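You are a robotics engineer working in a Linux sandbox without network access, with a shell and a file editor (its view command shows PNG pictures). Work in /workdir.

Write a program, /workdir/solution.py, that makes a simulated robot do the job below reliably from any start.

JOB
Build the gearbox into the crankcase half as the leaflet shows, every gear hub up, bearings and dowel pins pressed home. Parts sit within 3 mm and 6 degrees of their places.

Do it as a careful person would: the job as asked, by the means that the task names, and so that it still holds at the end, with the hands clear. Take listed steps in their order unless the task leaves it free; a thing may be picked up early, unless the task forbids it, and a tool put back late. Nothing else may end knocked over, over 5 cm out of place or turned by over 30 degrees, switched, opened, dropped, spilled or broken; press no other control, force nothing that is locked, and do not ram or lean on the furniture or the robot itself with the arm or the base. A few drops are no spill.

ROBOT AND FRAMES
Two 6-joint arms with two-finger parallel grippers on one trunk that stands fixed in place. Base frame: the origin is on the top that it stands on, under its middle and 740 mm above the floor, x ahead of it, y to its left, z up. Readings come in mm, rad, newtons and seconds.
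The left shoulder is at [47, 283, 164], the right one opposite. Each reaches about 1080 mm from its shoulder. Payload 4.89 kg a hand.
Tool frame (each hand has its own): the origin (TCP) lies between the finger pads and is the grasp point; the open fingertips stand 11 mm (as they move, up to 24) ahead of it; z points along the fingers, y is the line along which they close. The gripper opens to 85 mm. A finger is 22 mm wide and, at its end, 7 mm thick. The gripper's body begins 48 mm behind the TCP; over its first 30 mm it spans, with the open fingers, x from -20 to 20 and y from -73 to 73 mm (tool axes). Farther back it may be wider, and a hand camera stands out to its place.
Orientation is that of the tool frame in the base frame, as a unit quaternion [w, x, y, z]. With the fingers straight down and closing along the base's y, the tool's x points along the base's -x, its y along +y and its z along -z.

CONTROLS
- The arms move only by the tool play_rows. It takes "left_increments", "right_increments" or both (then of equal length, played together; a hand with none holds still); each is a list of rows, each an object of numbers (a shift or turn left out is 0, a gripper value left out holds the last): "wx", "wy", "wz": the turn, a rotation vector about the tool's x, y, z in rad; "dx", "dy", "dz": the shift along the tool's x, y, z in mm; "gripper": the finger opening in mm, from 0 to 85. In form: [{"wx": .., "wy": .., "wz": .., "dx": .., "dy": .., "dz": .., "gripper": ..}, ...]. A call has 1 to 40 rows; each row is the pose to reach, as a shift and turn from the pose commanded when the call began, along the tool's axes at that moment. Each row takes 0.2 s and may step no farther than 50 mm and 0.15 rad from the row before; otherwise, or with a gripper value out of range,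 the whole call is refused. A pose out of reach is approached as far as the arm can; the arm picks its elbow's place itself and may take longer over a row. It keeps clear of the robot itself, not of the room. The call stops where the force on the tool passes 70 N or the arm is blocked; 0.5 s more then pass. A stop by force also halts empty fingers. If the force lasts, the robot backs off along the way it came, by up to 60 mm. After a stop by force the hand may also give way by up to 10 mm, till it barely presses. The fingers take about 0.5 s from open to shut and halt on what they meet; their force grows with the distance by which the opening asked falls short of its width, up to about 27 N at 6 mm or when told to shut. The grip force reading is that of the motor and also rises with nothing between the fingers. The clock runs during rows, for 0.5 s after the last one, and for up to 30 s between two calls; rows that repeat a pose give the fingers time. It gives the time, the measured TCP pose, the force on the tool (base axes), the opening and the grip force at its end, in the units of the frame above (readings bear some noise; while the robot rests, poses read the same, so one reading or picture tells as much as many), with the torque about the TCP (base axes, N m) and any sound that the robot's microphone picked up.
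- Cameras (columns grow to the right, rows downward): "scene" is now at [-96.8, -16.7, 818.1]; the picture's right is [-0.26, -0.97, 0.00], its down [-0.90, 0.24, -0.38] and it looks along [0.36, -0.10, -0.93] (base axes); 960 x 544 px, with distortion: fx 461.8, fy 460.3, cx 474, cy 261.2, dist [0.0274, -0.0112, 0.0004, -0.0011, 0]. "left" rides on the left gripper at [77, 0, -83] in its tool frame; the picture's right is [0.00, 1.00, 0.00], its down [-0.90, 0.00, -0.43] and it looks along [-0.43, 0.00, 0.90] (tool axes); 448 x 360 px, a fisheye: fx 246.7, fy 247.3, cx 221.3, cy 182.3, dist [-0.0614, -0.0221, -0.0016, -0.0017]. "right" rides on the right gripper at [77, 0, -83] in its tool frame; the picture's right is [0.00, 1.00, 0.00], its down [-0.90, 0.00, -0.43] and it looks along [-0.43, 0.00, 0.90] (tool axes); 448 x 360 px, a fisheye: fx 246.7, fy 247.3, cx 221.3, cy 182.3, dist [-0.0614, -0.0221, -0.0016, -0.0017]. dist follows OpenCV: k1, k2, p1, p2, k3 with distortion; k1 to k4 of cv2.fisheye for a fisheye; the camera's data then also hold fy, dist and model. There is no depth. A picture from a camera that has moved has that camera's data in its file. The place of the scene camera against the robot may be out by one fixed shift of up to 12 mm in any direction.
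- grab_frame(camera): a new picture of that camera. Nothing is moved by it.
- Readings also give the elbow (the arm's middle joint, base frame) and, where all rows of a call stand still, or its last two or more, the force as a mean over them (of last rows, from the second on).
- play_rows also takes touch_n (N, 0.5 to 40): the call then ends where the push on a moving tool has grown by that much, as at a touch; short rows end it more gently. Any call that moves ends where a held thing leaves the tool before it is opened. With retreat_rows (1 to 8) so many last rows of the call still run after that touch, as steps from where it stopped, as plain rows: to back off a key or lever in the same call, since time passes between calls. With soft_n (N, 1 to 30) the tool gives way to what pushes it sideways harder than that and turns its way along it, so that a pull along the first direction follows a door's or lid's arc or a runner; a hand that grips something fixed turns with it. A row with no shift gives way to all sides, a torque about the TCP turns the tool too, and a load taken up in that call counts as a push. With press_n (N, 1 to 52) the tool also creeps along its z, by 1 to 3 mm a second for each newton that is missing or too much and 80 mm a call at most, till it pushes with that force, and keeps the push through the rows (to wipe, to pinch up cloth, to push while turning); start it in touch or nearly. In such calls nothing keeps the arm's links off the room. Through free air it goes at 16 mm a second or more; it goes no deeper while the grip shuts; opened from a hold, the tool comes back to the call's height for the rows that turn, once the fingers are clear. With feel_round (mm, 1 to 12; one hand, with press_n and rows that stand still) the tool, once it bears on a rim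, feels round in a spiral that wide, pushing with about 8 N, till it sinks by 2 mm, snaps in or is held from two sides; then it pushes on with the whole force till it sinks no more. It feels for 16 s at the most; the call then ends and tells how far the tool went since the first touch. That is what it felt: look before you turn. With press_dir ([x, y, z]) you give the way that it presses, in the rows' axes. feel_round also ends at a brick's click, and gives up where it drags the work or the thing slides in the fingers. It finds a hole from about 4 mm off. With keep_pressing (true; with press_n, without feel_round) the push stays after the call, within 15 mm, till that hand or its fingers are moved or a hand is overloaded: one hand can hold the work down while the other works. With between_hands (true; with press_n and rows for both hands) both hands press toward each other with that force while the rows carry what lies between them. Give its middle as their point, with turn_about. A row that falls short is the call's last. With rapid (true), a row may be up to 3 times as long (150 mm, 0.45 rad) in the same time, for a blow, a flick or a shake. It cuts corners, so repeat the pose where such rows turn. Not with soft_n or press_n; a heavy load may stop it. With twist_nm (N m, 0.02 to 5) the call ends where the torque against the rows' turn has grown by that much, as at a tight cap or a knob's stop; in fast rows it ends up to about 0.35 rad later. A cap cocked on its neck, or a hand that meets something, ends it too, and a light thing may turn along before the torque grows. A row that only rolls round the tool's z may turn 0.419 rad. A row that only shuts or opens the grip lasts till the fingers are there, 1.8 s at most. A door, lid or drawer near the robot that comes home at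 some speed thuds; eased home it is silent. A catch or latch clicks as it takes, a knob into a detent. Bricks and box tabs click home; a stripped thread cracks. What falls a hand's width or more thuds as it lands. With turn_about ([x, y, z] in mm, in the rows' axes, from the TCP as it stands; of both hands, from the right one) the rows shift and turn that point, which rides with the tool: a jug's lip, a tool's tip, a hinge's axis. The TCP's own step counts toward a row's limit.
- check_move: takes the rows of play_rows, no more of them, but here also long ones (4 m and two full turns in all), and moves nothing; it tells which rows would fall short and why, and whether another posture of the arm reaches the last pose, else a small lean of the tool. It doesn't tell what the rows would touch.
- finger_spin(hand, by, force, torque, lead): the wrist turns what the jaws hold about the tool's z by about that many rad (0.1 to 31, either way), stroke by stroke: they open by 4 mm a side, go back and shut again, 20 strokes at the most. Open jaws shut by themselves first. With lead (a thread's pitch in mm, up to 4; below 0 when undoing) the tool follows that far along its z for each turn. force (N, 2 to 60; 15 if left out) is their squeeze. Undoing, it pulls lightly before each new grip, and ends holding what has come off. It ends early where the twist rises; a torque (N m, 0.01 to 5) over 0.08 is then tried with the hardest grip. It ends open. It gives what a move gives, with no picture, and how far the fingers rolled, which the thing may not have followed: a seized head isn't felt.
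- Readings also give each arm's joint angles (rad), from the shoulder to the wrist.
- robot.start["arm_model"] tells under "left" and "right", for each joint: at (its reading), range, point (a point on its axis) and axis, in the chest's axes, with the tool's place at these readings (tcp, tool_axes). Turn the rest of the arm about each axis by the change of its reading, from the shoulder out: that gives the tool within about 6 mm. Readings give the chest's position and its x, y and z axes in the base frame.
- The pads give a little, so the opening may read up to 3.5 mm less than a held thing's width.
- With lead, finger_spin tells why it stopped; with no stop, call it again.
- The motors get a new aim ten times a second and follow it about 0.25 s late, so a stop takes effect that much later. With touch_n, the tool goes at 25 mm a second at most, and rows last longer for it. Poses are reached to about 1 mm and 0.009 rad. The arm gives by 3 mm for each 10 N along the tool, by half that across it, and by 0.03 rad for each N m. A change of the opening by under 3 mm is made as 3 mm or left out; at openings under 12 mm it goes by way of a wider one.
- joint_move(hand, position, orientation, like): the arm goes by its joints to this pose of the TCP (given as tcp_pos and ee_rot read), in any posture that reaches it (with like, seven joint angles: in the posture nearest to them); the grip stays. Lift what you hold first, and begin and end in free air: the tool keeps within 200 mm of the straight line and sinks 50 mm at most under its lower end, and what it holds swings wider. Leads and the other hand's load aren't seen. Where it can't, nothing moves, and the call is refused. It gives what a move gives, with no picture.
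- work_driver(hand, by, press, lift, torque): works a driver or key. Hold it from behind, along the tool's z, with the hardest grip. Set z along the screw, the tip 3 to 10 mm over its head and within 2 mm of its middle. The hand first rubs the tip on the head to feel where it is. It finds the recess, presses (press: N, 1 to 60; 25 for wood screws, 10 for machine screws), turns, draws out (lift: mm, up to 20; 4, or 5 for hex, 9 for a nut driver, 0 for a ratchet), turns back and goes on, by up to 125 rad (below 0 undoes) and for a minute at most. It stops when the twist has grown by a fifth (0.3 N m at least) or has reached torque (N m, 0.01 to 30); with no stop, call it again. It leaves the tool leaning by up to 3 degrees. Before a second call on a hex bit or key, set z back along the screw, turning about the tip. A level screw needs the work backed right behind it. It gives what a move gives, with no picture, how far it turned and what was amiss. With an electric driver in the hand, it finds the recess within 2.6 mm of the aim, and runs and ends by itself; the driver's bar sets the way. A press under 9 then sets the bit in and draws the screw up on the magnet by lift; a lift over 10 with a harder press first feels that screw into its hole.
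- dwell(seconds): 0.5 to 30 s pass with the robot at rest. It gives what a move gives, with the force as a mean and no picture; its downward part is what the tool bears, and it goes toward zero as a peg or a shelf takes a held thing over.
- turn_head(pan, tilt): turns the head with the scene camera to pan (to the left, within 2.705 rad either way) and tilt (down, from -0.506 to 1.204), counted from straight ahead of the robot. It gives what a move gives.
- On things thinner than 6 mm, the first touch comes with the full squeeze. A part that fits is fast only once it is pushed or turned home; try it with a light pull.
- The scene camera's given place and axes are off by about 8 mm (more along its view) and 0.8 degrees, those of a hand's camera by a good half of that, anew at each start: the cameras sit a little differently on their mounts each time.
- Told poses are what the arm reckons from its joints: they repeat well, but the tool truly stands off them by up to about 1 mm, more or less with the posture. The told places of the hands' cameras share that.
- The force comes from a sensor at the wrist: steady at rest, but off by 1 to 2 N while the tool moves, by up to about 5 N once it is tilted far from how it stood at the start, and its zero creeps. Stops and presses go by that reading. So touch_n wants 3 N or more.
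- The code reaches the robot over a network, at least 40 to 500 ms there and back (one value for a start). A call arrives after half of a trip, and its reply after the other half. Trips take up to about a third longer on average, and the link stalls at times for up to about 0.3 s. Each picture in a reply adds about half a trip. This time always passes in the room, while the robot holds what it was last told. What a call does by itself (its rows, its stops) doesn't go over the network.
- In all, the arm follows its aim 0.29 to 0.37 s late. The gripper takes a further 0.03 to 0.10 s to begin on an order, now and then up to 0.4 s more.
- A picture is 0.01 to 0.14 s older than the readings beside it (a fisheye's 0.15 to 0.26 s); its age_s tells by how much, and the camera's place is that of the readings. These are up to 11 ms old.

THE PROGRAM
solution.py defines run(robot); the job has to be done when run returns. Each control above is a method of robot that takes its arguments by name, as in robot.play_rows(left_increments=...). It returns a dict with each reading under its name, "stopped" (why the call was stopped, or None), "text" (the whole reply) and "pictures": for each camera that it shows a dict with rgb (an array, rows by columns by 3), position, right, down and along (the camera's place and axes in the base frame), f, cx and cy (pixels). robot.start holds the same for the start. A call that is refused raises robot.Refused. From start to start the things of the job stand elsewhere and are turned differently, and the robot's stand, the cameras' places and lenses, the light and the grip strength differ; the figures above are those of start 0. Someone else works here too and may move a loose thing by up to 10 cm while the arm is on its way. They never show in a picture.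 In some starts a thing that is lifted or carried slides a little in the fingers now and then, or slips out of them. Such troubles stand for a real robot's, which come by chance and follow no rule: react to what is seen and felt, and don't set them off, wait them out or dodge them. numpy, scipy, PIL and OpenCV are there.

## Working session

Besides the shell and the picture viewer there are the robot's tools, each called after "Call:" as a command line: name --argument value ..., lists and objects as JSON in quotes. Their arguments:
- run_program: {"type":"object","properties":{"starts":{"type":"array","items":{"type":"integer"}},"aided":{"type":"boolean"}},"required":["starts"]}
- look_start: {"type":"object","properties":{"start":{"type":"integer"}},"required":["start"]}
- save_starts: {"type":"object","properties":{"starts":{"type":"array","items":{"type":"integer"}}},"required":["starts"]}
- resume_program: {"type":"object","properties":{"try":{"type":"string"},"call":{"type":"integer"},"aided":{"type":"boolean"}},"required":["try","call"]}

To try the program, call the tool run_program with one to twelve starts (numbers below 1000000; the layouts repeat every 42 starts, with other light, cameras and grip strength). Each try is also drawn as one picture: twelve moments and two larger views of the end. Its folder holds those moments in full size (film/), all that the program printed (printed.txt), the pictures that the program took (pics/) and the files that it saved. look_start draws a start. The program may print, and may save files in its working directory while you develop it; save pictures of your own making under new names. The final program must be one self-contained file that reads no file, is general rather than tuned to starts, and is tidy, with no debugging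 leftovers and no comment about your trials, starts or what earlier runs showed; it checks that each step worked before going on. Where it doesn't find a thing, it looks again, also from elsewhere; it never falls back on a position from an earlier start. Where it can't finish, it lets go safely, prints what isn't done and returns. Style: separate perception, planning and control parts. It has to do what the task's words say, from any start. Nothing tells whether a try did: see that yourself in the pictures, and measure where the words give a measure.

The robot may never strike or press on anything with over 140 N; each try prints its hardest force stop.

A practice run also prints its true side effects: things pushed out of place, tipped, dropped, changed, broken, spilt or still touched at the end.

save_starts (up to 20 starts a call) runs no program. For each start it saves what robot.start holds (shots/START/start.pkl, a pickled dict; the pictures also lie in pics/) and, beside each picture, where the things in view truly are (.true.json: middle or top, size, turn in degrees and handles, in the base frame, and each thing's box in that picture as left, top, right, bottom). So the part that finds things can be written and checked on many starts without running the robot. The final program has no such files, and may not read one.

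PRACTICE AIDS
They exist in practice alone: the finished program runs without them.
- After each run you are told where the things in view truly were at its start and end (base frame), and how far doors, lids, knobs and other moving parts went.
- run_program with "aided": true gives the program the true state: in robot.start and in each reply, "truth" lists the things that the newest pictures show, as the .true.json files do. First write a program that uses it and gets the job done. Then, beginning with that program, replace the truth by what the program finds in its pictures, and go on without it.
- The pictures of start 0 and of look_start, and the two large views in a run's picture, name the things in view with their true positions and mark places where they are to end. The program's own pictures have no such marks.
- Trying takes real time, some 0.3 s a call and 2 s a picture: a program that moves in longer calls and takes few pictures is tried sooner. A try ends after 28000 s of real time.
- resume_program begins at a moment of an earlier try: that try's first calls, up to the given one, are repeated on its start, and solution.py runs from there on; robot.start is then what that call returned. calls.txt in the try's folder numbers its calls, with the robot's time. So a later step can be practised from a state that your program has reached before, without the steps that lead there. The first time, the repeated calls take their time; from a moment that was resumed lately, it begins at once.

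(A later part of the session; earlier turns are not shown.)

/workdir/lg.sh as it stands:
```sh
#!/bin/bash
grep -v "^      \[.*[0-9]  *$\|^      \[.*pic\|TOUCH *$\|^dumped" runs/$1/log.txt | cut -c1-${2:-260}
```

Call:
run_program --starts '[101,108,110,4,21,26]' --aided true

```text
start 101: the program ran to its end; ended at 1187 s after 543 calls; force stops 0; side effects: none; picture: runs/030_start101/film.png
truly, at the start (base frame, mm): smallest black gear middle [405.0, 77.0, 9.0], turned 175.0 degrees; largest silver gear middle [457.0, -325.0, 9.0], turned 88.0 degrees; small black gear middle [120.0, 273.0, 9.0], turned 71.0 degrees; large silver gear middle [224.0, -295.0, 9.0], turned 145.0 degrees; large black gear middle [514.0, 226.0, 9.0], turned -12.0 degrees; small silver gear middle [105.0, -256.0, 9.0], turned 90.0 degrees; largest black gear middle [34.0, 281.0, 9.0], turned -63.0 degrees; smallest silver gear middle [343.0, -250.0, 9.0], turned -15.0 degrees; wide shift fork middle [248.0, 201.0, 8.0], turned -52.0 degrees; narrow shift fork middle [50.0, 121.0, 8.0], turned -113.0 degrees; shift drum middle [332.0, 233.0, 35.0], turned -118.0 degrees; small ball bearing middle [247.0, 443.0, 5.0], turned -128.0 degrees; large ball bearing middle [335.0, 0.0, 6.0], turned 60.0 degrees; dowel pin middle [414.0, 19.0, 5.0], turned -30.0 degrees; dowel pin middle [327.0, 297.0, 5.0], turned 136.0 degrees; gearbox leaflet middle [548.0, -56.0, 133.0], turned -90.0 degrees
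truly, at the end (base frame, mm): smallest black gear middle [205.0, 34.0, 35.0], turned -68.0 degrees; largest silver gear middle [205.0, -18.0, 35.0], turned 88.0 degrees; small black gear middle [205.0, 34.0, 52.0], turned 175.0 degrees; large silver gear middle [205.0, -18.0, 52.0], turned -164.0 degrees; large black gear middle [205.0, 34.0, 69.0], turned 38.0 degrees; small silver gear middle [205.0, -18.0, 69.0], turned 59.0 degrees; largest black gear middle [205.0, 34.0, 86.0], turned -12.0 degrees; smallest silver gear middle [205.0, -18.0, 86.0], turned 63.0 degrees; wide shift fork middle [230.0, -4.0, 61.0], turned -150.0 degrees; narrow shift fork middle [231.0, 19.0, 78.0], turned 151.0 degrees; shift drum middle [280.0, 8.0, 58.0], turned -142.0 degrees; small ball bearing middle [205.0, 34.0, 100.0], turned 164.0 degrees; large ball bearing middle [205.0, -18.0, 101.0], turned 130.0 degrees; dowel pin middle [205.0, -83.0, 50.0], turned -56.0 degrees; dowel pin middle [205.0, 91.0, 50.0], turned 68.0 degrees

start 108: the program ran to its end; ended at 857 s after 452 calls; force stops 0; side effects: none; picture: runs/030_start108/film.png
truly, at the start (base frame, mm): smallest black gear middle [473.0, 483.0, 9.0], turned -29.0 degrees; largest silver gear middle [214.0, -92.0, 9.0], turned 165.0 degrees; small black gear middle [483.0, 211.0, 9.0], turned 115.0 degrees; large silver gear middle [378.0, -19.0, 9.0], turned 0.0 degrees; large black gear middle [371.0, 526.0, 9.0], turned -37.0 degrees; small silver gear middle [478.0, 133.0, 9.0], turned -96.0 degrees; largest black gear middle [397.0, 631.0, 9.0], turned 32.0 degrees; smallest silver gear middle [501.0, -158.0, 9.0], turned -108.0 degrees; wide shift fork middle [126.0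, 194.0, 8.0], turned 78.0 degrees; narrow shift fork middle [255.0, 391.0, 8.0], turned 126.0 degrees; shift drum middle [197.0, 286.0, 35.0], turned 44.0 degrees; small ball bearing middle [178.0, 448.0, 5.0], turned 76.0 degrees; large ball bearing middle [457.0, -74.0, 6.0], turned -86.0 degrees; dowel pin middle [376.0, 378.0, 5.0], turned 97.0 degrees; dowel pin middle [529.0, 475.0, 5.0], turned 7.0 degrees; gearbox leaflet middle [637.0, 141.0, 133.0], turned -89.0 degrees
truly, at the end (base frame, mm): largest silver gear middle [305.0, 182.0, 35.0], turned -126.0 degrees; small black gear middle [305.0, 234.0, 52.0], turned -127.0 degrees; large silver gear middle [305.0, 182.0, 52.0], turned 70.0 degrees; large black gear middle [305.0, 235.0, 69.0], turned 83.0 degrees; small silver gear middle [305.0, 182.0, 69.0], turned 14.0 degrees; largest black gear middle [305.0, 234.0, 86.0], turned 151.0 degrees; smallest silver gear middle [305.0, 182.0, 86.0], turned 4.0 degrees; narrow shift fork middle [331.0, 220.0, 78.0], turned 149.0 degrees; shift drum middle [380.0, 208.0, 58.0], turned 39.0 degrees; small ball bearing middle [305.0, 234.0, 100.0], turned -106.0 degrees; large ball bearing middle [305.0, 182.0, 101.0], turned -16.0 degrees; dowel pin middle [305.0, 117.0, 50.0], turned -118.0 degrees; dowel pin middle [305.0, 291.0, 50.0], turned 60.0 degrees

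start 110: the program ran to its end; ended at 858 s after 428 calls; force stops 0; side effects: none; picture: runs/030_start110/film.png
truly, at the start (base frame, mm): smallest black gear middle [127.0, 243.0, 9.0], turned -84.0 degrees; largest silver gear middle [305.0, -514.0, 9.0], turned 80.0 degrees; small black gear middle [64.0, -68.0, 9.0], turned -175.0 degrees; large silver gear middle [95.0, -223.0, 9.0], turned -71.0 degrees; large black gear middle [365.0, -130.0, 9.0], turned -61.0 degrees; small silver gear middle [232.0, -359.0, 9.0], turned -37.0 degrees; largest black gear middle [97.0, 123.0, 9.0], turned -132.0 degrees; smallest silver gear middle [323.0, -235.0, 9.0], turned -143.0 degrees; wide shift fork middle [447.0, 153.0, 8.0], turned -14.0 degrees; narrow shift fork middle [324.0, 68.0, 8.0], turned 156.0 degrees; shift drum middle [238.0, -269.0, 35.0], turned -55.0 degrees; small ball bearing middle [337.0, -36.0, 5.0], turned 8.0 degrees; large ball bearing middle [346.0, -334.0, 6.0], turned 16.0 degrees; dowel pin middle [245.0, 138.0, 5.0], turned -154.0 degrees; dowel pin middle [363.0, 208.0, 5.0], turned -50.0 degrees; gearbox leaflet middle [546.0, -117.0, 133.0], turned -91.0 degrees
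truly, at the end (base frame, mm):

start 4: the program ran to its end; ended at 631 s after 223 calls; force stops 0; side effects: gb b1 on the floor; picture: runs/030_start4/film.png
truly, at the start (base frame, mm): smallest black gear middle [531.0, 481.0, 9.0], turned 3.0 degrees; largest silver gear middle [383.0, -181.0, 9.0], turned -165.0 degrees; small black gear middle [469.0, 247.0, 9.0], turned -48.0 degrees; large silver gear middle [141.0, -4.0, 9.0], turned -100.0 degrees; large black gear middle [154.0, 306.0, 9.0], turned 101.0 degrees; small silver gear middle [434.0, -45.0, 9.0], turned -155.0 degrees; largest black gear middle [210.0, 611.0, 9.0], turned -35.0 degrees; smallest silver gear middle [451.0, 91.0, 9.0], turned -166.0 degrees; wide shift fork middle [221.0, 118.0, 8.0], turned -179.0 degrees; narrow shift fork middle [378.0, 374.0, 8.0], turned 120.0 degrees; shift drum middle [272.0, 462.0, 35.0], turned -144.0 degrees; small ball bearing middle [448.0, 466.0, 5.0], turned -59.0 degrees; large ball bearing middle [329.0, 15.0, 6.0], turned 49.0 degrees; dowel pin middle [181.0, 191.0, 5.0], turned -8.0 degrees; dowel pin middle [439.0, 405.0, 5.0], turned 44.0 degrees; gearbox leaflet middle [645.0, 199.0, 133.0], turned -90.0 degrees
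truly, at the end (base frame, mm): smallest black gear middle [305.0, 234.0, 35.0], turned 126.0 degrees; small black gear middle [469.0, 247.0, 9.0], turned -48.0 degrees; large silver gear middle [141.0, -4.0, 9.0], turned -100.0 degrees; large black gear middle [154.0, 306.0, 9.0], turned 101.0 degrees; small silver gear middle [434.0, -45.0, 9.0], turned -155.0 degrees; largest black gear middle [210.0, 611.0, 9.0], turned -35.0 degrees; smallest silver gear middle [451.0, 91.0, 9.0], turned -166.0 degrees; wide shift fork middle [221.0, 118.0, 8.0], turned -179.0 degrees; narrow shift fork middle [378.0, 374.0, 8.0], turned 120.0 degrees; shift drum middle [272.0, 462.0, 35.0], turned -144.0 degrees; small ball bearing middle [448.0, 466.0, 5.0], turned -59.0 degrees; large ball bearing middle [329.0, 15.0, 6.0], turned 49.0 degrees; dowel pin middle [181.0, 191.0, 5.0], turned -8.0 degrees; dowel pin middle [439.0, 405.0, 5.0], turned 44.0 degrees

start 21: the program ran to its end; ended at 642 s after 289 calls; force stops 0; side effects: none; picture: runs/030_start21/film.png
truly, at the start (base frame, mm): smallest black gear middle [401.0, 330.0, 9.0], turned 83.0 degrees; largest silver gear middle [149.0, -133.0, 9.0], turned 25.0 degrees; small black gear middle [116.0, 282.0, 9.0], turned 59.0 degrees; large silver gear middle [385.0, -7.0, 9.0], turned 8.0 degrees; large black gear middle [94.0, 189.0, 9.0], turned -94.0 degrees; small silver gear middle [250.0, -271.0, 9.0], turned -128.0 degrees; largest black gear middle [322.0, 302.0, 9.0], turned 102.0 degrees; smallest silver gear middle [406.0, -200.0, 9.0], turned -175.0 degrees; wide shift fork middle [86.0, 88.0, 8.0], turned -73.0 degrees; narrow shift fork middle [360.0, 169.0, 8.0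], turned -67.0 degrees; shift drum middle [517.0, 413.0, 35.0], turned -43.0 degrees; small ball bearing middle [219.0, 340.0, 5.0], turned 140.0 degrees; large ball bearing middle [300.0, 39.0, 6.0], turned 169.0 degrees; dowel pin middle [306.0, 363.0, 5.0], turned -66.0 degrees; dowel pin middle [359.0, 80.0, 5.0], turned 177.0 degrees; gearbox leaflet middle [542.0, 100.0, 133.0], turned -90.0 degrees
truly, at the end (base frame, mm): smallest black gear middle [205.0, 134.0, 35.0], turned -165.0 degrees; largest silver gear middle [205.0, 82.0, 35.0], turned 91.0 degrees; small black gear middle [205.0, 134.0, 52.0], turned 9.0 degrees; large silver gear middle [205.0, 82.0, 52.0], turned 79.0 degrees; large black gear middle [205.0, 134.0, 69.0], turned 6.0 degrees; small silver gear middle [205.0, 82.0, 69.0], turned -69.0 degrees; largest black gear middle [322.0, 302.0, 9.0], turned 102.0 degrees; smallest silver gear middle [406.0, -200.0, 9.0], turned -175.0 degrees; wide shift fork middle [230.0, 96.0, 61.0], turned -150.0 degrees; narrow shift fork middle [258.0, 112.0, 34.0], turned 100.0 degrees; shift drum middle [517.0, 413.0, 35.0], turned -43.0 degrees; small ball bearing middle [219.0, 340.0, 5.0], turned 140.0 degrees; large ball bearing middle [300.0, 39.0, 6.0], turned 169.0 degrees; dowel pin middle [306.0, 363.0, 5.0], turned -66.0 degrees; dowel pin middle [359.0, 80.0, 5.0], turned 177.0 degrees

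start 26: the program ran to its end; ended at 887 s after 441 calls; force stops 0; side effects: none; picture: runs/030_start26/film.png
truly, at the start (base frame, mm): smallest black gear middle [126.0, 243.0, 9.0], turned -84.0 degrees; largest silver gear middle [306.0, -513.0, 9.0], turned 80.0 degrees; small black gear middle [64.0, -68.0, 9.0], turned -175.0 degrees; large silver gear middle [95.0, -223.0, 9.0], turned -71.0 degrees; large black gear middle [365.0, -130.0, 9.0], turned -61.0 degrees; small silver gear middle [232.0, -359.0, 9.0], turned -37.0 degrees; largest black gear middle [97.0, 123.0, 9.0], turned -132.0 degrees; smallest silver gear middle [323.0, -235.0, 9.0], turned -143.0 degrees; wide shift fork middle [447.0, 153.0, 8.0], turned -14.0 degrees; narrow shift fork middle [324.0, 69.0, 8.0], turned 156.0 degrees; shift drum middle [238.0, -269.0, 35.0], turned -55.0 degrees; small ball bearing middle [337.0, -36.0, 5.0], turned 8.0 degrees; large ball bearing middle [346.0, -334.0, 6.0], turned 16.0 degrees; dowel pin middle [245.0, 138.0, 5.0], turned -154.0 degrees; dowel pin middle [363.0, 208.0, 5.0], turned -50.0 degrees; gearbox leaflet middle [546.0, -117.0, 133.0], turned -91.0 degrees
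truly, at the end (base frame, mm):
```

```bash
cd /workdir; for s in 4 21; do echo == $s; cat runs/030_start$s/printed.txt | tail -5; ./lg.sh 030_start$s 200 | tail -45; done
```

```text
== 4
   look_at [ 42.5 177.9   0. ]
   look_at [ 62.5 677.9   0. ]
   look_at [ 62.5 417.9   0. ]
   look_at [322.5 377.9   0. ]
   look_at [ 62.5 -22.1   0. ]
   look_at [382.5 597.9   0. ]
   look_at [342.5  37.9   0. ]
   look_at [ 62.5 857.9   0. ]
   look_at [-37.5  -2.1   0. ]
   look_at [502.5 437.9   0. ]
   look_at [242.5 857.9   0. ]
   look_at [102.5 377.9   0. ]
   look_at [  22.5 -282.1    0. ]
   look_at [  2.5 437.9   0. ]
   look_at [362.5 297.9   0. ]
   stock 15 wish:0.75/1.0/4 nash:0.75/1.0/2 labl:0.89/1.5/3 smsi:0.85/1.2/1 XLbl:0.85/1.8/2 lasi:0.84/0.8/1 XSsi:0.83/1.2/1 smbl:0.82/1.0/1 wobl:0.80/1.2 laba:0.72/0.9/1 shdr:0.71/1.3/1 smba:0.53/1.4/
   survey cpu 17
largest silver gear: right fit cost 4.1 at [-66.6 242.9   8.5] drop 10.3 tilt 0 cpu 25 t 481.4
   stock 14 wish:0.75/1.0/4 nash:0.75/1.0/2 labl:0.89/1.5/3 smsi:0.85/1.2/1 XLbl:0.85/1.8/2 lasi:0.84/0.8/1 XSsi:0.83/1.2/1 smbl:0.82/1.0/1 wobl:0.80/1.2 laba:0.72/0.9/1 shdr:0.71/1.3/1 smba:0.53/1.4/
the largest silver gear is not where it was; trying again
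   look_at [ 22.5 237.9   0. ]
   look_at [ 62.5 457.9   0. ]
   look_at [82.5 37.9  0. ]
   look_at [202.5 337.9   0. ]
   look_at [-17.5 -22.1   0. ]
   look_at [ 42.5 397.9   0. ]
   look_at [282.5  37.9   0. ]
   look_at [ 82.5 697.9   0. ]
   look_at [402.5 357.9   0. ]
   look_at [  82.5 -282.1    0. ]
   look_at [282.5 657.9   0. ]
   look_at [ 322.5 -182.1    0. ]
   look_at [102.5 397.9   0. ]
   look_at [462.5 217.9   0. ]
   look_at [482.5 637.9   0. ]
   look_at [322.5 297.9   0. ]
   look_at [322.5 117.9   0. ]
   look_at [ 2.5 37.9  0. ]
   look_at [ 622.5 -102.1    0. ]
   look_at [642.5 517.9   0. ]
   stock 13 nash:0.75/1.0/1 smbl:0.90/0.9/3 labl:0.88/1.4/2 XSsi:0.86/1.2/4 lasi:0.85/0.9/0 smsi:0.81/1.4/5 XLbl:0.78/1.1/3 shdr:0.72/1.2/1 wobl:0.72/1.1 laba:0.70/1.1/4 dopi?L:0.67/1.6/2 smba:0.62/1.
   survey cpu 26
Stopped: the largest silver gear is not to be found.
Not done: largest silver gear, small black gear, large silver gear, wide shift fork, large black gear, small silver gear, narrow shift fork, largest black gear, smallest silver gear, shift drum, small
VERDICT ['XLsi:unseen', 'smbl:[165.3  13.2 -42.5] 0 -48.0', 'lasi:[-163.2 -185.3  -42.5] 0 -100.0', 'wish:[-108.3  -77.9  -53. ] 0 -179.0', 'labl:unseen', 'smsi:[ 129.8 -226.3  -59.5] 0 -155.0', 'nash
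== 21
   found 0.8 [-0.8 -0.5  0.5] False grasp z 33.7 n 13
   lowered in 5 calls
   proud -0.8 [-0.5  0.1  1.6]
wide shift fork: left fit cost 1.1 at [84.7 84.2  8. ] drop 0.0 tilt 0 cpu 2 t 326.6
   found 0.73 [-0.1 -0.2  0. ] 0.3 grasp z 29.9 n 12
   lowered in 9 calls
   proud -2.4 [0.2 0.1 1.1]
large black gear: right fit cost 1.2 at [ 95.1 190.5   8.5] drop 0.0 tilt 0 cpu 1 t 377.5
   found 0.9 [-0.1  0.5  0.5] False grasp z 34.3 n 11
   lowered in 5 calls
   proud -0.1 [-0.2 -0.3  1.1]
small silver gear: left fit cost 0.0 at [ 250.2 -271.1    8.5] drop 0.0 tilt 0 cpu 1 t 424.5
   found 0.81 [-0.2 -0.7  0.5] False grasp z 33.7 n 10
   lowered in 7 calls
   proud -0.7 [0.7 0.4 1.1]
narrow shift fork: left fit cost 1.1 at [362.  170.7   8. ] drop 0.0 tilt 0 cpu 2 t 474.7
   found 0.7 [-0.3  0.3  0. ] 0.5 grasp z 29.9 n 9
      [233] l n40 [250.9, 108.0, 150.2] F [-0.2, -0.1, 0.0] w 0.0 t 501.2 !!STOP stopped in row 40 (left hand): the held thing left the tool; the commanded pose is now the measured one 
   proud -6.9 [-0.8 -0.2  0.2]
the narrow shift fork is not in its place; trying again
   look_at [345.2 157.2   0. ]
   look_at [165.2 -42.8   0. ]
   look_at [ 65.2 277.2   0. ]
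   look_at [385.2 337.2   0. ]
   look_at [ 365.2 -122.8    0. ]
   look_at [-54.8  17.2   0. ]
   look_at [265.2  37.2   0. ]
   look_at [ 45.2 437.2   0. ]
   look_at [245.2 197.2   0. ]
   look_at [  65.2 -322.8    0. ]
   look_at [ -74.8 -102.8    0. ]
   look_at [225.2 577.2   0. ]
   look_at [-74.8 357.2   0. ]
   look_at [ 545.2 -362.8    0. ]
   look_at [545.2 577.2   0. ]
   look_at [25.2 -2.8  0. ]
   look_at [ 45.2 657.2   0. ]
   look_at [445.2 217.2   0. ]
   look_at [ 85.2 397.2   0. ]
   look_at [305.2  97.2   0. ]
   stock 8 dopiL:0.84/1.0/2 dopiL:0.84/1.3/2 XSsi:0.82/1.1/1 XLbl?:0.76/2.3/1 laba:0.71/0.9/1 shdr:0.70/1.4/1 wobl:0.69/0.9 smba:0.60/1.2/1
   survey cpu 21
Stopped: the narrow shift fork is not to be found.
Not done: narrow shift fork, largest black gear, smallest silver gear, shift drum, small ball bearing, large ball bearing, dowel pin, dowel pin
VERDICT ['nash:[ 27.7  -7.1 -44. ] 138 100.0', 'XLbl:[116.9 168.5 -76.5] 0 102.0', 'XSsi:[ 200.9 -281.   -76.5] 0 -175.0', 'shdr:[236.3 305.8 -23. ] 0 -43.0', 'smba:[ 13.9 206.5 -95. ] 0 140.0', 'laba
```

```bash
cd /workdir && for s in 101 108 110 26; do echo == $s; grep -n "trying again\|VERDICT\|!!\|Stopped\|Not done\|built" runs/030_start$s/log.txt | grep -v "left the tool" | cut -c1-220; done
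```

```text
== 101
55:   stock 16 smbl:0.95/0.9/3 nash:0.68/1.3/2 labl:0.93/0.9/1 XSbl:0.89/0.9/3 wish:0.63/1.4/1 XLsi:0.86/0.9/1 smsi:0.79/0.9/1 dopiL:0.74/1.4/3 laba:0.72/1.0/1 shdr:0.72/1.3/3 lasi:0.71/1.9/3 XLbl:0.71/1.6/614!!! wobl:0.
97:the largest silver gear has slipped out; trying again
147:the small black gear has slipped out; trying again
197:the large silver gear has slipped out; trying again
431:the smallest silver gear has slipped out; trying again
660:The gearbox is built.
662:VERDICT ok
== 108
540:The gearbox is built.
542:VERDICT ['XSbl:unseen', 'wish:unseen']
== 110
519:The gearbox is built.
== 26
532:The gearbox is built.
```

```bash
cd /workdir && grep -n -B32 -A12 "slipped out" runs/030_start4/log.txt | cut -c1-220 | head -90; sed -n '/narrow shift fork: left/,/not in its place/p' runs/030_start21/log.txt | cut -c1-200; grep -n "slipped" runs/030_start21/log.txt
```

```text
68-      [55] l n19t10 [305.4, 233.5, 118.5] F [-1.9, 1.2, -0.9] w 25.2 t 157.1 TOUCH 
69-      [56] l n2 [305.3, 233.4, 118.0] F [-4.2, 3.8, 4.5] w 25.2 t 158.2  
70-      [57] l n1 [305.0, 233.7, 116.0] F [-0.7, 1.3, -0.6] w 25.2 t 159.2  
71-      [58] l n4t10 [304.8, 234.0, 111.5] F [-1.6, 1.4, 4.1] w 25.2 t 160.8  
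72-      [59] l n1 [304.8, 234.1, 111.0] F [-1.9, 1.1, 4.9] w 25.2 t 161.7  
73-      [60] l n1 [304.8, 234.0, 110.7] F [-1.8, 1.0, 4.3] w 25.2 t 162.7  
74-      [61] l n1t10 [304.8, 234.0, 110.4] F [-1.2, 1.0, 3.0] w 25.2 t 163.6  
75-      [62] l n10t8 [304.6, 234.2, 62.8] F [-0.3, 0.7, 0.1] w 25.2 t 166.4  
76-      [63] l n1 [304.6, 234.2, 62.7] F [0.0, 0.4, -0.2] w 25.2 t 167.3  
77-      [64] l n2 [304.6, 234.2, 62.7] F [-0.1, 0.5, 0.0] w 33.1 t 168.7  
78-   lowered in 10 calls
79-      [65] l n4 [304.2, 234.2, 87.8] F [-0.6, 0.2, -0.7] w 33.1 t 170.4  
80-      [66] l n2 [304.3, 234.2, 87.7] F [-0.5, 0.3, -0.9] w 19.3 t 171.8  
81-      [67] l n4t4 [303.9, 234.1, 71.6] F [-0.3, -0.1, -0.5] w 19.3 t 173.3  
82-      [68] l n8t4 [304.3, 234.0, 66.9] F [0.2, -0.3, 0.2] w 19.3 t 175.1 TOUCH 
83-   proud -0.5 [ 0.7 -0.6  1.1]
84-      [69] l n6 [304.0, 234.1, 143.3] F [-0.3, 0.3, -1.2] w 19.3 t 177.0  
85-dumped job_1.pkl after call 69 t 177.0 cpu 46
86-largest silver gear: left fit cost 4.1 at [ 383.2 -180.6    8.5] drop 10.3 tilt 0 cpu 1 t 177.0
87-      [70] l n20 [382.8, -180.8, 108.8] F [-0.8, 0.4, -0.7] w 40.3 t 183.4  
88-      [71] pic left #24
89-      [72] l n5 [383.1, -181.8, 65.5] F [-0.4, -0.2, 0.1] w 40.3 t 185.5  
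90-      [73] pic left #25
91-      [74] l n1 [384.2, -181.4, 65.7] F [-0.2, 0.3, -0.2] w 40.3 t 186.8  
92-      [75] l n1 [384.2, -182.3, 65.4] F [-0.7, 0.5, -0.1] w 40.3 t 187.7  
93-   found 0.83 [-0.8  0.8  0.5] False grasp z 33.7 n 15
94-      [76] l n6t4 [383.8, -182.6, 37.3] F [-0.3, 0.1, 0.1] w 40.3 t 189.7  
95-      [77] l n6t3 [383.8, -182.2, 33.1] F [-0.1, -0.4, 0.7] w 34.4 t 191.5 TOUCH 
96-      [78] l n1 [383.4, -182.5, 33.9] F [-0.2, 0.3, -0.5] w 34.4 t 192.5  
97-      [79] l n2 [383.4, -182.5, 34.0] F [-0.8, 1.4, 3.0] w 28.8 t 193.9  
98-      [80] l n4 [384.2, -181.9, 65.5] F [-0.3, -0.4, -4.2] w 28.8 t 195.4  
99-      [81] l n25 [307.2, 164.9, 155.4] F [0.0, -0.4, -1.0] w 0.0 t 201.9 !!STOP stopped in row 24 (left hand): the held thing left the tool; the commanded pose is now the measured one 
100:the largest silver gear has slipped out; trying again
101-      [82] l n13 [153.7, 217.1, 592.5] F [0.0, 0.3, -1.4] w 0.0 t 205.5  thud, thud
102-      [83] r n3 [43.2, -195.9, 590.9] F [0.0, 0.9, 0.3] w 85.1 t 206.9  
103-      [84] pic scene #26
104-   look_at [322.5  57.9   0. ]
105-      [85] l n14 [344.1, 94.8, 124.6] F [-3.0, 2.4, -1.9] w 84.8 t 211.8  
106-      [86] pic left #27
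107-   look_at [442.5 237.9   0. ]
108-      [87] l n7 [457.4, 278.0, 123.3] F [-2.7, 1.9, -2.5] w 84.8 t 215.8  
109-      [88] pic left #28
110-   look_at [142.5 297.9   0. ]
111-      [89] l n15 [185.9, 290.4, 123.6] F [-2.0, -0.1, -0.9] w 84.8 t 220.8  
112-      [90] pic left #29
narrow shift fork: left fit cost 1.1 at [362.  170.7   8. ] drop 0.0 tilt 0 cpu 2 t 474.7
      [223] l n12 [352.8, 192.4, 104.9] F [-0.6, -0.1, 0.2] w 27.1 t 479.9  
      [224] pic left #37
      [225] l n5 [351.6, 191.1, 62.1] F [0.1, -0.1, 0.4] w 27.1 t 482.6  
      [226] pic left #38
      [227] l n1 [350.5, 191.0, 62.4] F [-0.3, -0.2, -0.1] w 27.1 t 484.7  
      [228] l n1 [351.5, 191.3, 61.4] F [-0.3, 0.3, 0.2] w 27.1 t 485.7  
   found 0.7 [-0.3  0.3  0. ] 0.5 grasp z 29.9 n 9
      [229] l n6t4 [351.5, 190.9, 33.6] F [-0.1, -0.2, 0.3] w 27.1 t 487.7  
      [230] l n3t3 [351.3, 190.8, 29.7] F [-0.2, -0.1, -0.1] w 27.1 t 489.1  
      [231] l n2 [351.1, 190.8, 29.8] F [-0.8, -0.2, 0.4] w 17.2 t 490.6  
      [232] l n4 [351.3, 191.2, 61.3] F [-0.1, -0.1, -1.2] w 17.2 t 492.1  
      [233] l n40 [250.9, 108.0, 150.2] F [-0.2, -0.1, 0.0] w 0.0 t 501.2 !!STOP stopped in row 40 (left hand): the held thing left the tool; the commanded pose is now the measured one 
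      [234] l n2 [251.0, 108.2, 150.5] F [0.0, -0.1, -0.1] w 24.8 t 502.7  
      [235] l n1 [251.0, 108.2, 150.5] F [0.3, -0.2, -0.2] w 24.8 t 503.9  
      [236] l n2 [251.0, 108.2, 150.4] F [0.1, -0.2, 0.0] w 14.9 t 505.3  
      [237] l n8t4 [251.2, 108.1, 114.2] F [-0.4, -0.6, 0.3] w 14.9 t 507.7  
      [238] l n8t4 [251.0, 108.3, 103.6] F [-0.7, -0.4, 0.2] w 14.9 t 510.1  
   proud -6.9 [-0.8 -0.2  0.2]
the narrow shift fork is not in its place; trying again
88:the largest silver gear has slipped out; trying again
```

View /workdir/runs/030_start4/film.png

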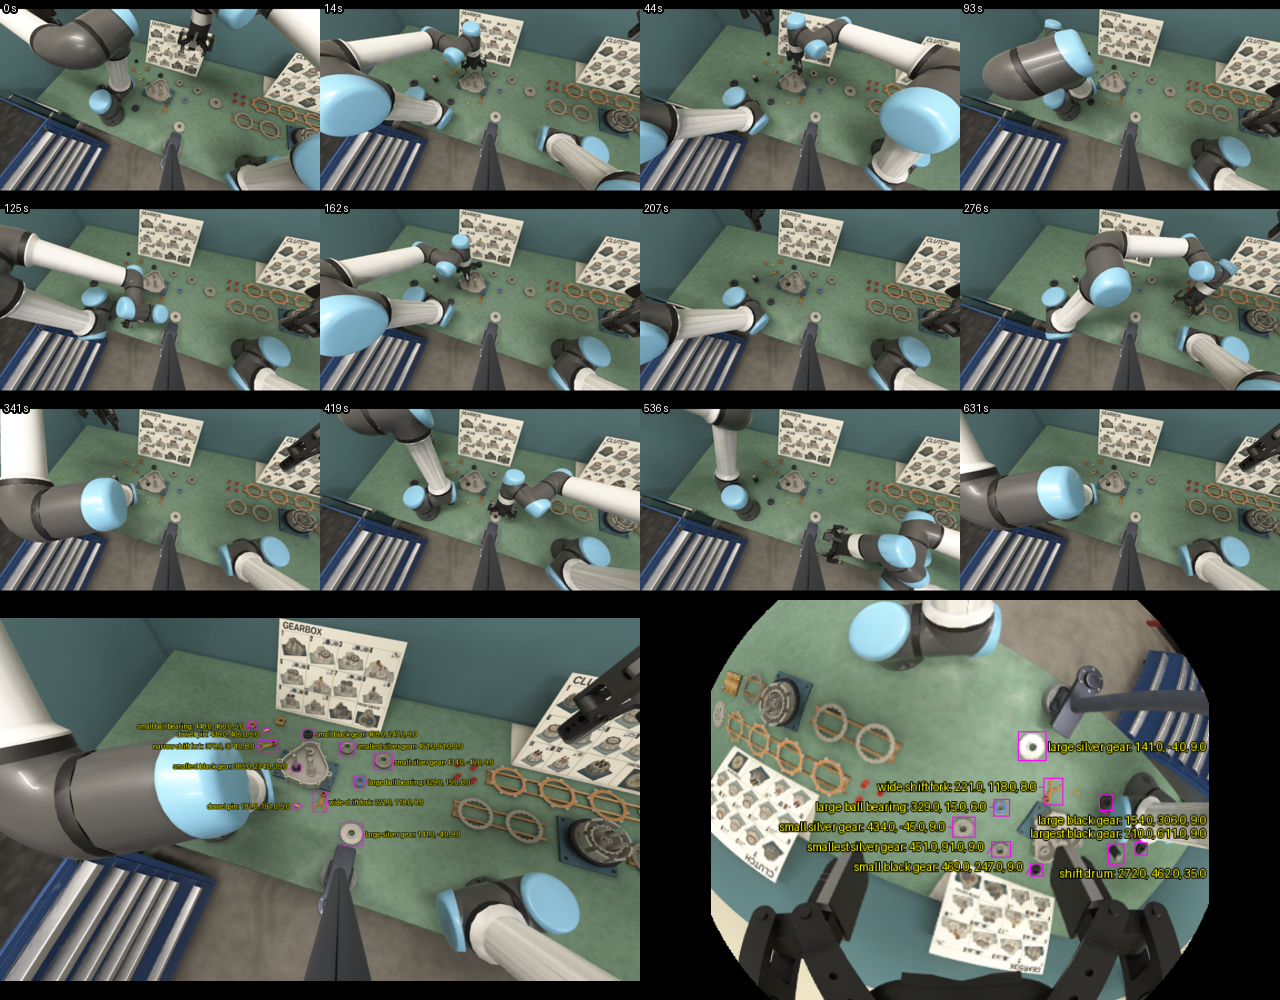

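```bash
cd /workdir && ls runs | awk -F_ '{print $1}' | sort | uniq -c | tr '\n' ' '; echo; python - <<'E'
import glob,re
import numpy as np
for f in sorted(glob.glob('runs/0[12]*_start*/log.txt')):
    name=None
    if int(f[5:8])<14 or int(f[5:8])>24: continue
    for l in open(f):
        m=re.match(r'^(\w[\w ]+): (left|right) (fit|SHIFT)',l)
        if m: name=m.group(1)
        m=re.match(r'\s+inhand \[([^\]]*)\] (\S+) (\S+)',l)
        if m:
            e=np.array(m.group(1).split(),float)
            if abs(e[2])>1.5 or np.hypot(*e[:2])>2.5 or (m.group(2)!='None' and 3<float(m.group(2))<177): print(f[5:-8],name,e,m.group(2),m.group(3))
        if 'slipped out' in l or 'not in its place' in l: print(f[5:-8],'   >>>',l.strip())
E
```

```text
      1 004       1 005       1 006       1 007       1 008       1 009       1 010       1 011       1 012       2 013       1 014       3 015       6 016       1 017       4 018       2 019       8 020       1 021       1 022      12 023      12 024       4 025       4 026       2 027       6 028       6 029       6 030 Traceback (most recent call last):
  File "<stdin>", line 12, in <module>
ValueError: could not convert string to float: 'tilt'
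```

```bash
cd /workdir && python - <<'E'
import glob,re
import numpy as np
for f in sorted(glob.glob('runs/0[12]*_start*/log.txt')):
    name=None
    if int(f[5:8])<14 or int(f[5:8])>24: continue
    for l in open(f):
        m=re.match(r'^(\w[\w ]+): (left|right) (fit|SHIFT)',l)
        if m: name=m.group(1)
        m=re.match(r'\s+inhand \[([^\]]*)\] (?:tilt )?(\S+) ?(\S*)',l)
        if m:
            e=np.array(m.group(1).split(),float)
            if abs(e[2])>1.5 or np.hypot(*e[:2])>2.5 or (m.group(2)!='None' and 3<float(m.group(2))<177): print(f[5:-8],name,e,m.group(2),m.group(3))
        if 'slipped out' in l or 'not in its place' in l: print(f[5:-8],'   >>>',l.strip())
E
```

```text
016_start16 None [0.9 0.1 3.2] 0 yaw
018_start15    >>> the shift drum is not in its place; trying again
018_start6 smallest silver gear [-1.  -2.5 -1.5] 16 0.0
018_start6 dowel pin [ 0.6  0.2 -1.9] 179 0.0
018_start6 dowel pin [ 1.6 -0.2 -1.1] 176 0.0
020_start21    >>> the largest black gear has slipped out; trying again
020_start21    >>> the large ball bearing has slipped out; trying again
020_start21 dowel pin [ 0.1  1.5 -2. ] 3 0.0
020_start4    >>> the wide shift fork has slipped out; trying again
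020_start4    >>> the narrow shift fork has slipped out; trying again
020_start4    >>> the largest black gear has slipped out; trying again
023_start43 dowel pin [ 1.8 -1.2 -2.5] 2 0.0
023_start47    >>> the dowel pin is not in its place; trying again
023_start60 dowel pin [ 0.   0.1 -1.9] 1 0.0
023_start69    >>> the wide shift fork is not in its place; trying again
023_start75    >>> the small ball bearing is not in its place; trying again
023_start75 small ball bearing [-0.8 -0.1 -1.5] 135 0.0
023_start75    >>> the dowel pin is not in its place; trying again
023_start75 dowel pin [ 0.5  0.8 -1. ] 176 0.0
023_start76    >>> the shift drum is not in its place; trying again
023_start76    >>> the dowel pin is not in its place; trying again
023_start80    >>> the shift drum is not in its place; trying again
023_start81    >>> the small silver gear has slipped out; trying again
023_start81 narrow shift fork [ 3.  -1.5  0.3] 0 0
023_start81    >>> the smallest silver gear has slipped out; trying again
023_start81    >>> the large ball bearing has slipped out; trying again
023_start81    >>> the dowel pin is not in its place; trying again
023_start81 dowel pin [ 0.9  1.  -1.8] 178 0.0
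023_start81 dowel pin [-0.2  0.1 -1.8] 1 0.0
023_start82    >>> the smallest black gear has slipped out; trying again
023_start82 wide shift fork [2.3 1.4 0.3] 0 0
023_start82    >>> the smallest silver gear is not in its place; trying again
```

```bash
cd /workdir && for f in runs/020_* runs/030_*; do grep -H "left the tool" $f/log.txt | awk '{ for(i=1;i<=NF;i++) if($i=="w" && $(i+1)<12) print }' | cut -c1-150; done; for s in 101 102 103 105; do echo $s; cat runs/024_start$s/printed.txt | head; done
```

```text
runs/020_start21/log.txt:      [295] l n6 [322.4, 301.5, 108.3] F [-0.1, -0.1, -0.6] w 0.0 t 568.1 !!STOP stopped in row 6 (left hand): the held thing
runs/020_start21/log.txt:      [416] l n18 [312.1, -64.3, 103.4] F [-0.8, 0.2, -1.9] w 0.0 t 784.9 !!STOP stopped in row 18 (left hand): the held thin
runs/020_start4/log.txt:      [274] l n6 [390.3, 352.8, 100.1] F [-0.1, 0.2, -0.8] w 0.0 t 504.3 !!STOP stopped in row 6 (left hand): the held thing l
runs/020_start4/log.txt:      [350] l n22 [302.9, 233.7, 154.6] F [-0.3, -0.1, -0.2] w 0.0 t 625.6 !!STOP stopped in row 22 (left hand): the held thin
runs/030_start101/log.txt:      [78] r n4 [458.1, -326.3, 65.3] F [0.3, -0.1, -0.1] w 0.0 t 202.7 !!STOP stopped in row 4 (right hand): the held thing
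runs/030_start101/log.txt:      [117] r n14 [154.8, 215.1, 112.3] F [-0.3, -0.2, -0.2] w 0.0 t 289.6 !!STOP stopped in row 5 (right hand): the held th
runs/030_start101/log.txt:      [156] r n9 [330.6, -372.9, 67.3] F [-0.9, 0.3, -0.1] w 0.0 t 378.6 !!STOP stopped in row 7 (right hand): the held thin
runs/030_start101/log.txt:      [350] r n25 [200.9, -216.6, 66.9] F [0.4, -0.2, -0.1] w 0.0 t 798.6 !!STOP stopped in row 7 (right hand): the held thi
runs/030_start21/log.txt:      [72] l n4 [149.4, -132.6, 64.8] F [-0.2, -0.2, -0.3] w 0.0 t 166.9 !!STOP stopped in row 4 (left hand): the held thing 
runs/030_start21/log.txt:      [233] l n40 [250.9, 108.0, 150.2] F [-0.2, -0.1, 0.0] w 0.0 t 501.2 !!STOP stopped in row 40 (left hand): the held thin
runs/030_start4/log.txt:      [81] l n25 [307.2, 164.9, 155.4] F [0.0, -0.4, -1.0] w 0.0 t 201.9 !!STOP stopped in row 24 (left hand): the held thing 
101
the small black gear has slipped out; trying again
the small black gear has slipped out; trying again
the wide shift fork has slipped out; trying again
the wide shift fork is not where it was; trying again
Stopped: the wide shift fork is not to be found.
Not done: wide shift fork, large black gear, small silver gear, narrow shift fork, largest black gear, smallest silver gear, shift drum, small ball bearing, large ball bearing, dowel pin, dowel pin
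102
the wide shift fork is not where it was; trying again
the dowel pin does not go into its place; trying again
the dowel pin does not go into its place; trying again
The gearbox is built.
103
the small black gear has slipped out; trying again
the dowel pin does not go into its place; trying again
the dowel pin does not go into its place; trying again
The gearbox is built.
105
the narrow shift fork has slipped out; trying again
The gearbox is built.
```

```bash
cd /workdir && cat x3.py drops.py; for f in runs/029_*; do echo $f; grep -h "DROP\|drop result\|ASKEW" $f/log.txt | cut -c1-200; done | head -120
```

```text
from devrun import *
class Fell(Exception): pass
def truth_of(j,kind,hand,where):
    r=j.robot
    for cam in (hand,'scene'):
        r.grab_frame(camera=cam); o=r.seen.get(kind.name,[])
        if len(o)>=(2 if kind is DOWEL else 1) or o and norm(o[0]['centre'][:2]-where[:2])<120: return min(o,key=lambda t:norm(t['centre'][:2]-where[:2]))
@logged
def run(r):
    j=Traced(r); j.prepare(); rng=np.random.default_rng(int(r.start['left_tcp_pos'][0]*10)); records=[]
    for step in LEAFLET:
        try:
            for _ in range(3):
                part,move=j.choose(step,[],None); j.take(part,move); arm=j.arms[move.hand]
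                if move.fits: break
                j.set_down(arm,move.goal)
            kind=step.kind; hand=move.hand; play=arm.play; share=rng.uniform(0.15,1.0)
            def cut(poses,*a,**k):
                del arm.play; poses=list(poses)[:40]; arm.held=None; n=int(np.clip(share*len(poses),1,len(poses)-2))
                steps=[arm.aim.inverse()@p for p in poses[:n+3]]; rows=[dict(zip(ROW_KEYS,map(float,np.r_[t.p,to_rotvec(t.R)]))) for t in steps]; rows[n-1]['gripper']=min(arm.width+10,85)
                arm.read(r.play_rows(**{hand+'_increments':rows})); arm.aim=arm.pose; arm.play([arm.aim]*4,0); raise Fell(poses[n-1].p)
            arm.play=cut
            try: j.carry_over(step,move)
            except Fell as e: where=e.args[0]
            t=truth_of(j,kind,hand,where)
            if t is None: j.overview(); t=truth_of(j,kind,hand,where)
            if t is None: print('DROP',short(kind),f'{share:.2f}',where-j.room.case.p,'UNSEEN'); continue
            c=np.array(t['centre'],float); lying=45<t['tilt']<135
            flat=(t['tilt']<4 or kind.family in('bearing','dowel') and t['tilt']>176) and abs(c[2]-kind.height/2)<1.2 or kind in(DOWEL,DRUM) and abs(t['tilt']-90)<8 and abs(c[2]-kind.radius)<1.5
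            print('DROP',short(kind),f'{share:.2f}',where-j.room.case.p,'->',c-j.room.case.p,t['tilt'],'flat' if flat else 'ASKEW')
            if flat: j.room.loose+=[replace(part_of(t),pixel=1.0)]*(kind is not DOWEL)
            else:
                j.room.loose.append(Part(BLOCK,level_pose(*c[:2],0,c[2]),1.0,1.0))
                r.tag='askew'; first=len(r.shots); j.overview()
                h,views=max(((h,j.planner.views_round(h,c,3)) for h in (hand,other(hand))),key=lambda v:len(v[1]))
                for tool in views:
                    with suppress(Trouble): j.travel(h,tool,85.0); j.picture(h)
                j.dump(f'askew_{len(records)}.pkl',shots=(first,len(r.shots)),truth=t,kind=kind.name,where=where); records.append(t); r.tag=''
                j.room.loose.pop(); j.room.loose=[p for p in j.room.loose if norm(p.middle[:2]-c[:2])>p.kind.radius+kind.radius+10 or p.kind is BLOCK]
            j.clear_hands()
        except Trouble as e:
            print('TROUBLE',e); arm.__dict__.pop('play',None); j.clear_hands()
from devrun import *
class Dropper(Traced):
    "drops parts on purpose, to see where they end and to try the recovery"
    rate=0.5; modes=('lift','over','over','low','mid'); first=None
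    def arm_up(s):
        s.rng=np.random.default_rng(int(abs(s.robot.start['left_tcp_pos'][0]*10))); s.mode=None
        if s.first is None: s.first=s.rng.integers(0,12)
        if any(p.kind is DOWEL and norm(np.abs(p.middle[:2])-[60,420])<125 for p in s.room.loose): s.first=99
        print('first drop step',s.first); s.dropped=set()
    def prepare(s): super().prepare(); s.arm_up()
    def report(s,arm,kind):
        r=s.robot; r.dwell(seconds=1.0); o=[]
        for cam in (arm.hand,'scene'):
            r.grab_frame(camera=cam); o=o or r.seen.get(kind.name,[])
        print('   DROP',s.mode,kind.name,'tcp',arm.pose.p-s.room.case.p,[(np.array(t['centre'])-s.room.case.p,t['tilt'],t['yaw']) for t in o]); s.mode=None
    def drop(s,arm):
        kind=arm.held.kind; held,arm.held=arm.held,None; arm.set_grip(min(arm.width+8,85)); arm.play([arm.aim]*4,0); s.report(arm,kind); raise Slipped(f'the {kind.name} was dropped')
    def take(s,part,move):
        super().take(part,move); n=len(s.room.built); s.mode=None
        if n>=s.first and n not in s.dropped and move.fits and s.rng.random()<s.rate: s.mode=s.rng.choice(s.modes); s.dropped.add(n); s.dump(f'held_{n}.pkl',move=move)
        if s.mode=='lift': s.drop(s.arms[move.hand])
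    def travel(s,hand,tool,grip=None,also=()):
        arm=s.arms[hand]
        if arm.held and s.mode=='mid':
            play=arm.play
            def cut(poses,*a,**k):
                del arm.play; poses=list(poses); kind=arm.held.kind; arm.held=None; n=s.rng.integers(2,max(len(poses)-2,3))
                steps=[arm.aim.inverse()@p for p in poses[:n+2]]; rows=[dict(zip(ROW_KEYS,map(float,np.r_[t.p,to_rotvec(t.R)]))) for t in steps]; rows[n-1]['gripper']=min(arm.width+10,85)
                arm.read(s.robot.play_rows(**{hand+'_increments':rows})); arm.aim=arm.pose; arm.play([arm.aim]*4,0); s.report(arm,kind); raise Slipped(f'the {kind.name} was dropped')
            arm.play=cut
        super().travel(hand,tool,grip,also)
        if arm.held and s.mode=='over': s.drop(arm)
    def lower(s,step,arm,end):
        if s.mode=='low': s.drop(arm)
        return super().lower(step,arm,end)
    def do_step(s,step):
        try: super().do_step(step)
        except Trouble as t:
            if step.kind.family=='gear' or len(s.room.built) not in s.dropped: raise
            print('GIVEN UP',step.kind.name,t); s.clear_hands(); s.room.built.append(step)
@logged
def run(r):
    made=[]
    def make(robot): made.append(Dropper(robot)); return made[0]
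    made_mode=setattr(Dropper,'mode',None)
    sol.Job=make; sol.run(r)
    if made[0].room: verdict(made[0])
runs/029_start12
DROP XSbl 0.49 [ 88.1 186.2 172.3] -> [ 87.8 193.5  19. ] 0 ASKEW
DROP XLsi 0.39 [ 205.6 -207.1  161.1] -> [ 186.8 -204.5    9. ] 0 flat
DROP smbl 0.39 [-14.6 108.9 163.6] -> [-18.2 266.5   9. ] 0 flat
DROP lasi 0.44 [-64.3 -68.4 171.5] -> [-107.2  -82.5    9. ] 180 ASKEW
DROP wish 0.97 [ 51.5 -13.7 153.1] -> [  8.8 -45.5  33. ] 13 ASKEW
DROP labl 0.60 [-66.1  50.  180. ] -> [-97.2  63.5   9. ] 180 ASKEW
DROP smsi 0.16 [ -42.5 -338.2  119.6] -> [ -48.2 -347.5    9. ] 0 flat
DROP nash 0.15 [279.6 259.8 164. ] -> [299.8 280.5   4. ] 167 ASKEW
DROP XSsi 0.38 [   8.7 -171.1  152.1] -> [   4.8 -196.5   17. ] 21 ASKEW
DROP shdr 0.46 [162.9 220.5 157.6] -> [160.8 244.5  35. ] 0 flat
DROP smba 0.35 [-22.2 198.7 139.6] -> [-15.2 216.5   5. ] 0 flat
DROP dopi 0.53 [118.2 194.8 146.8] -> [143.8 -16.5   5. ] 90 flat
DROP dopi 0.76 [ 28.7 -28.7 153.7] -> [13.8 45.5 27. ] 90 ASKEW
runs/029_start16
DROP XSbl 0.46 [ 91.6 215.9 168.6] -> [ 68.6 222.   13. ] 90 ASKEW
DROP XLsi 0.92 [ 25.4 -42.1 154.5] -> [ 120.6 -128.    12. ] 5 ASKEW
DROP smbl 0.63 [ 12.9  93.8 176.8] -> [ 13.6 449.    9. ] 0 flat
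DROP lasi 0.86 [ 11.8 -53.6 162.1] -> [ 13.6 -60.   52. ] 38 ASKEW
DROP wish 0.97 [157.7  87.5 151.3] -> [153.6  93.    8. ] 0 flat
DROP labl 0.43 [ 66.8  72.4 176.1] -> [195.6  44.    9. ] 0 flat
DROP smsi 0.92 [  3.8 -47.2 158.3] -> [-17.4 -47.   60. ] 76 ASKEW
DROP XLbl 0.20 [103.3 212.1 123.8] -> [105.6 233.    9. ] 0 flat
DROP XSsi 0.63 [-47.  -47.4 181.9] -> [-216.4  -64.     9. ] 180 ASKEW
DROP shdr 0.47 [160.  189.8 157.1] -> [124.6 190.   16. ] 90 flat
DROP smba 0.39 [ 25.  174.5 157.7] -> [ 24.6 192.    5. ] 0 flat
DROP laba 0.49 [-33.4 -92.3 168. ] -> [-129.4 -142.     6. ] 180 flat
DROP dopi 0.86 [ 23.  125.  110.3] -> [-66.4 192.    5. ] 90 flat
runs/029_start23
DROP XSbl 0.48 [-68.2  44.  171.4] -> [-63.1  52.9   9. ] 0 flat
DROP XLsi 0.62 [  79.3 -149.4  177.9] -> [  83.9 -163.1   20. ] 17 ASKEW
DROP smbl 0.43 [ 96.9  61.1 176.1] -> [87.9 60.9  9. ] 0 flat
DROP lasi 0.70 [-11.7 -94.5 174.2] -> [-1270.1 -1639.1  -706. ] 90 ASKEW
DROP wish 0.98 [ 51.6  -5.3 153.7] -> [  70.9 -112.1   13. ] 21 ASKEW
DROP labl 0.92 [  6.1  13.4 159.2] -> [19.9  4.9 34. ] 156 ASKEW
DROP smsi 0.55 [   0.6 -187.4  182. ] -> [   3.9 -195.1    9. ] 0 flat
DROP nash 0.27 [ 72.5 268.6 140.2] -> [ 86.9 280.9   8. ] 0 flat
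DROP XLbl 0.17 [109.5 179.7 121.6] -> [113.9 189.9   9. ] 0 flat
DROP XSsi 0.58 [-61.2 -56.2 180.4] -> [-281.1 -115.1    9. ] 180 ASKEW
DROP shdr 0.81 [ 84.1   2.9 175.4] -> [ 57.9 -23.1  45. ] 107 ASKEW
DROP smba 0.76 [100.   98.6 165.8] -> [116.9 106.9   5. ] 0 flat
DROP dopi 0.94 [-12.4  98.5 130.5] -> [108.9 139.9   5. ] 90 flat
DROP dopi 0.32 [122.3  91.5 129. ] -> [108.9 139.9   5. ] 90 flat
runs/029_start31
DROP XSbl 0.23 [122.6  29.3 127.9] -> [130.2  30.    9. ] 0 flat
DROP XLsi 0.65 [  76.4 -164.2  177.6] -> [  78.2 -180.    11. ] 4 ASKEW
DROP smbl 0.56 [113.7 106.8 180.7] -> [102.2  79.    9. ] 0 flat
DROP lasi 0.22 [  12.1 -135.1  126.8] -> [  12.2 -147.     9. ] 0 flat
DROP wish 0.68 [ 90.7 -13.  173.1] -> [186.2 -76.    4. ] 167 ASKEW
DROP labl 0.97 [ 10.8  39.5 159.5] -> [21.2 37.  41. ] 125 ASKEW
DROP smsi 0.61 [ -34.7 -138.2  180.1] -> [ -33.8 -146.    15. ] 15 ASKEW
DROP nash 0.40 [154.3 -93.5 140.8] -> [ 132.2 -125.     8. ] 0 flat
DROP XLbl 0.98 [ 13.8  40.1 158.8] -> [19.2 54.  53. ] 22 ASKEW
DROP XSsi 0.46 [  31.3 -163.6  166.5] -> [  30.2 -189.    19. ] 0 ASKEW
DROP shdr 0.72 [ 54.4  90.9 167.7] -> [ 47.2 181.   16. ] 90 flat
DROP smba 0.36 [-86.5 124.6 137.8] -> [-128.8  158.     5. ] 180 flat
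DROP laba 0.71 [  18.1 -133.5  164.8] -> [  17.2 -161.    28. ] 19 ASKEW
DROP dopi 0.28 [154.2 277.7 123.6] -> [164.2 239.    5. ] 90 flat
DROP dopi 0.96 [  6.9 -97.4 101.4] -> [ 31.2 -44.   27. ] 90 ASKEW
runs/029_start7
DROP XSbl 0.54 [ 48.2 -50.7 173.9] -> [  9.5 -58.3  35. ] 90 ASKEW
DROP XLsi 0.23 [  68.5 -235.8  133.2] -> [  68.5 -251.3    9. ] 0 flat
DROP smbl 0.95 [ -4.7   1.2 161.9] -> [-1166.5    21.7  -722. ] 90 ASKEW
DROP lasi 0.89 [-35.1 -85.8 169.3] -> [ -50.5 -356.3    9. ] 180 ASKEW
DROP wish 0.97 [ 49.1  -2.7 151.6] -> [ 107.5 -125.3   14. ] 90 ASKEW
DROP labl 0.35 [-133.8   29.7  157.7] -> [-147.5   28.7    9. ] 0 flat
DROP nash 0.57 [121.3 -85.9 178.6] -> [ 124.5 -100.3    8. ] 0 flat
DROP XLbl 0.38 [ 94.4 149.9 166.1] -> [103.5 180.7   9. ] 0 flat
DROP XSsi 0.73 [ 95.8 -96.7 172.8] -> [ 108.5 -110.3   17. ] 23 ASKEW
DROP shdr 0.92 [ 93.4  19.4 174.6] -> [202.5  -3.3  16. ] 90 flat
DROP smba 0.56 [-45.1  84.7 172.4] -> [-173.5   86.7    5. ] 0 flat
DROP laba 0.90 [-25.6 -38.8 154.2] -> [-68.5 -54.3  20. ] 90 ASKEW
DROP dopi 0.35 [ -1.5 182.3 132. ] -> [  0.5 166.7   5. ] 90 flat
DROP dopi 0.28 [ -81.1 -121.7  113.2] -> [  98.5 -183.3    5. ] 90 flat
runs/029_start8
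DROP XSbl 0.73 [ 23.2  73.  161.1] -> [ 94.9 466.5   9. ] 0 flat
DROP XLsi 0.30 [ 165.7 -285.5  143.4] -> [ 174.9 -308.5    9. ] 0 flat
DROP smbl 0.66 [ 98.1 106.6 176.3] -> [111.9 123.5   9. ] 0 flat
DROP lasi 0.66 [ 49.6 -70.3 176.7] -> [ 100.9 -256.5    9. ] 180 ASKEW
DROP wish 0.58 [ 99.8 -23.4 140.1] -> [179.9  -6.5   8. ] 0 flat
DROP labl 0.98 [  5.5  54.4 168.2] -> [ 9.9 75.5 57. ] 0 ASKEW
DROP smsi 0.92 [  7.8 -49.2 159.2] -> [ 12.9 -85.5  57. ] 0 ASKEW
DROP nash 0.68 [  9.6  60.  172.7] -> [-68.1 168.5   8. ] 0 flat
DROP XLbl 0.64 [ -5.4 105.1 177.3] -> [-56.1 254.5   9. ] 0 flat
DROP XSsi 0.26 [-150.7  -75.8  145.2] -> [-177.1  -77.5    9. ] 0 flat
DROP shdr 0.58 [115.5  70.1 164.1] -> [124.9  89.5  35. ] 0 flat
DROP smba 0.66 [ 56.  120.7 172. ] -> [ 58.9 127.5   5. ] 0 flat
DROP dopi 0.37 [ 42.4 268.2 131.4] -> [ 93.9 176.5   5. ] 90 flat
DROP dopi 0.20 [188.4 215.7 109.8] -> [ 93.9 176.5   5. ] 90 flat
```

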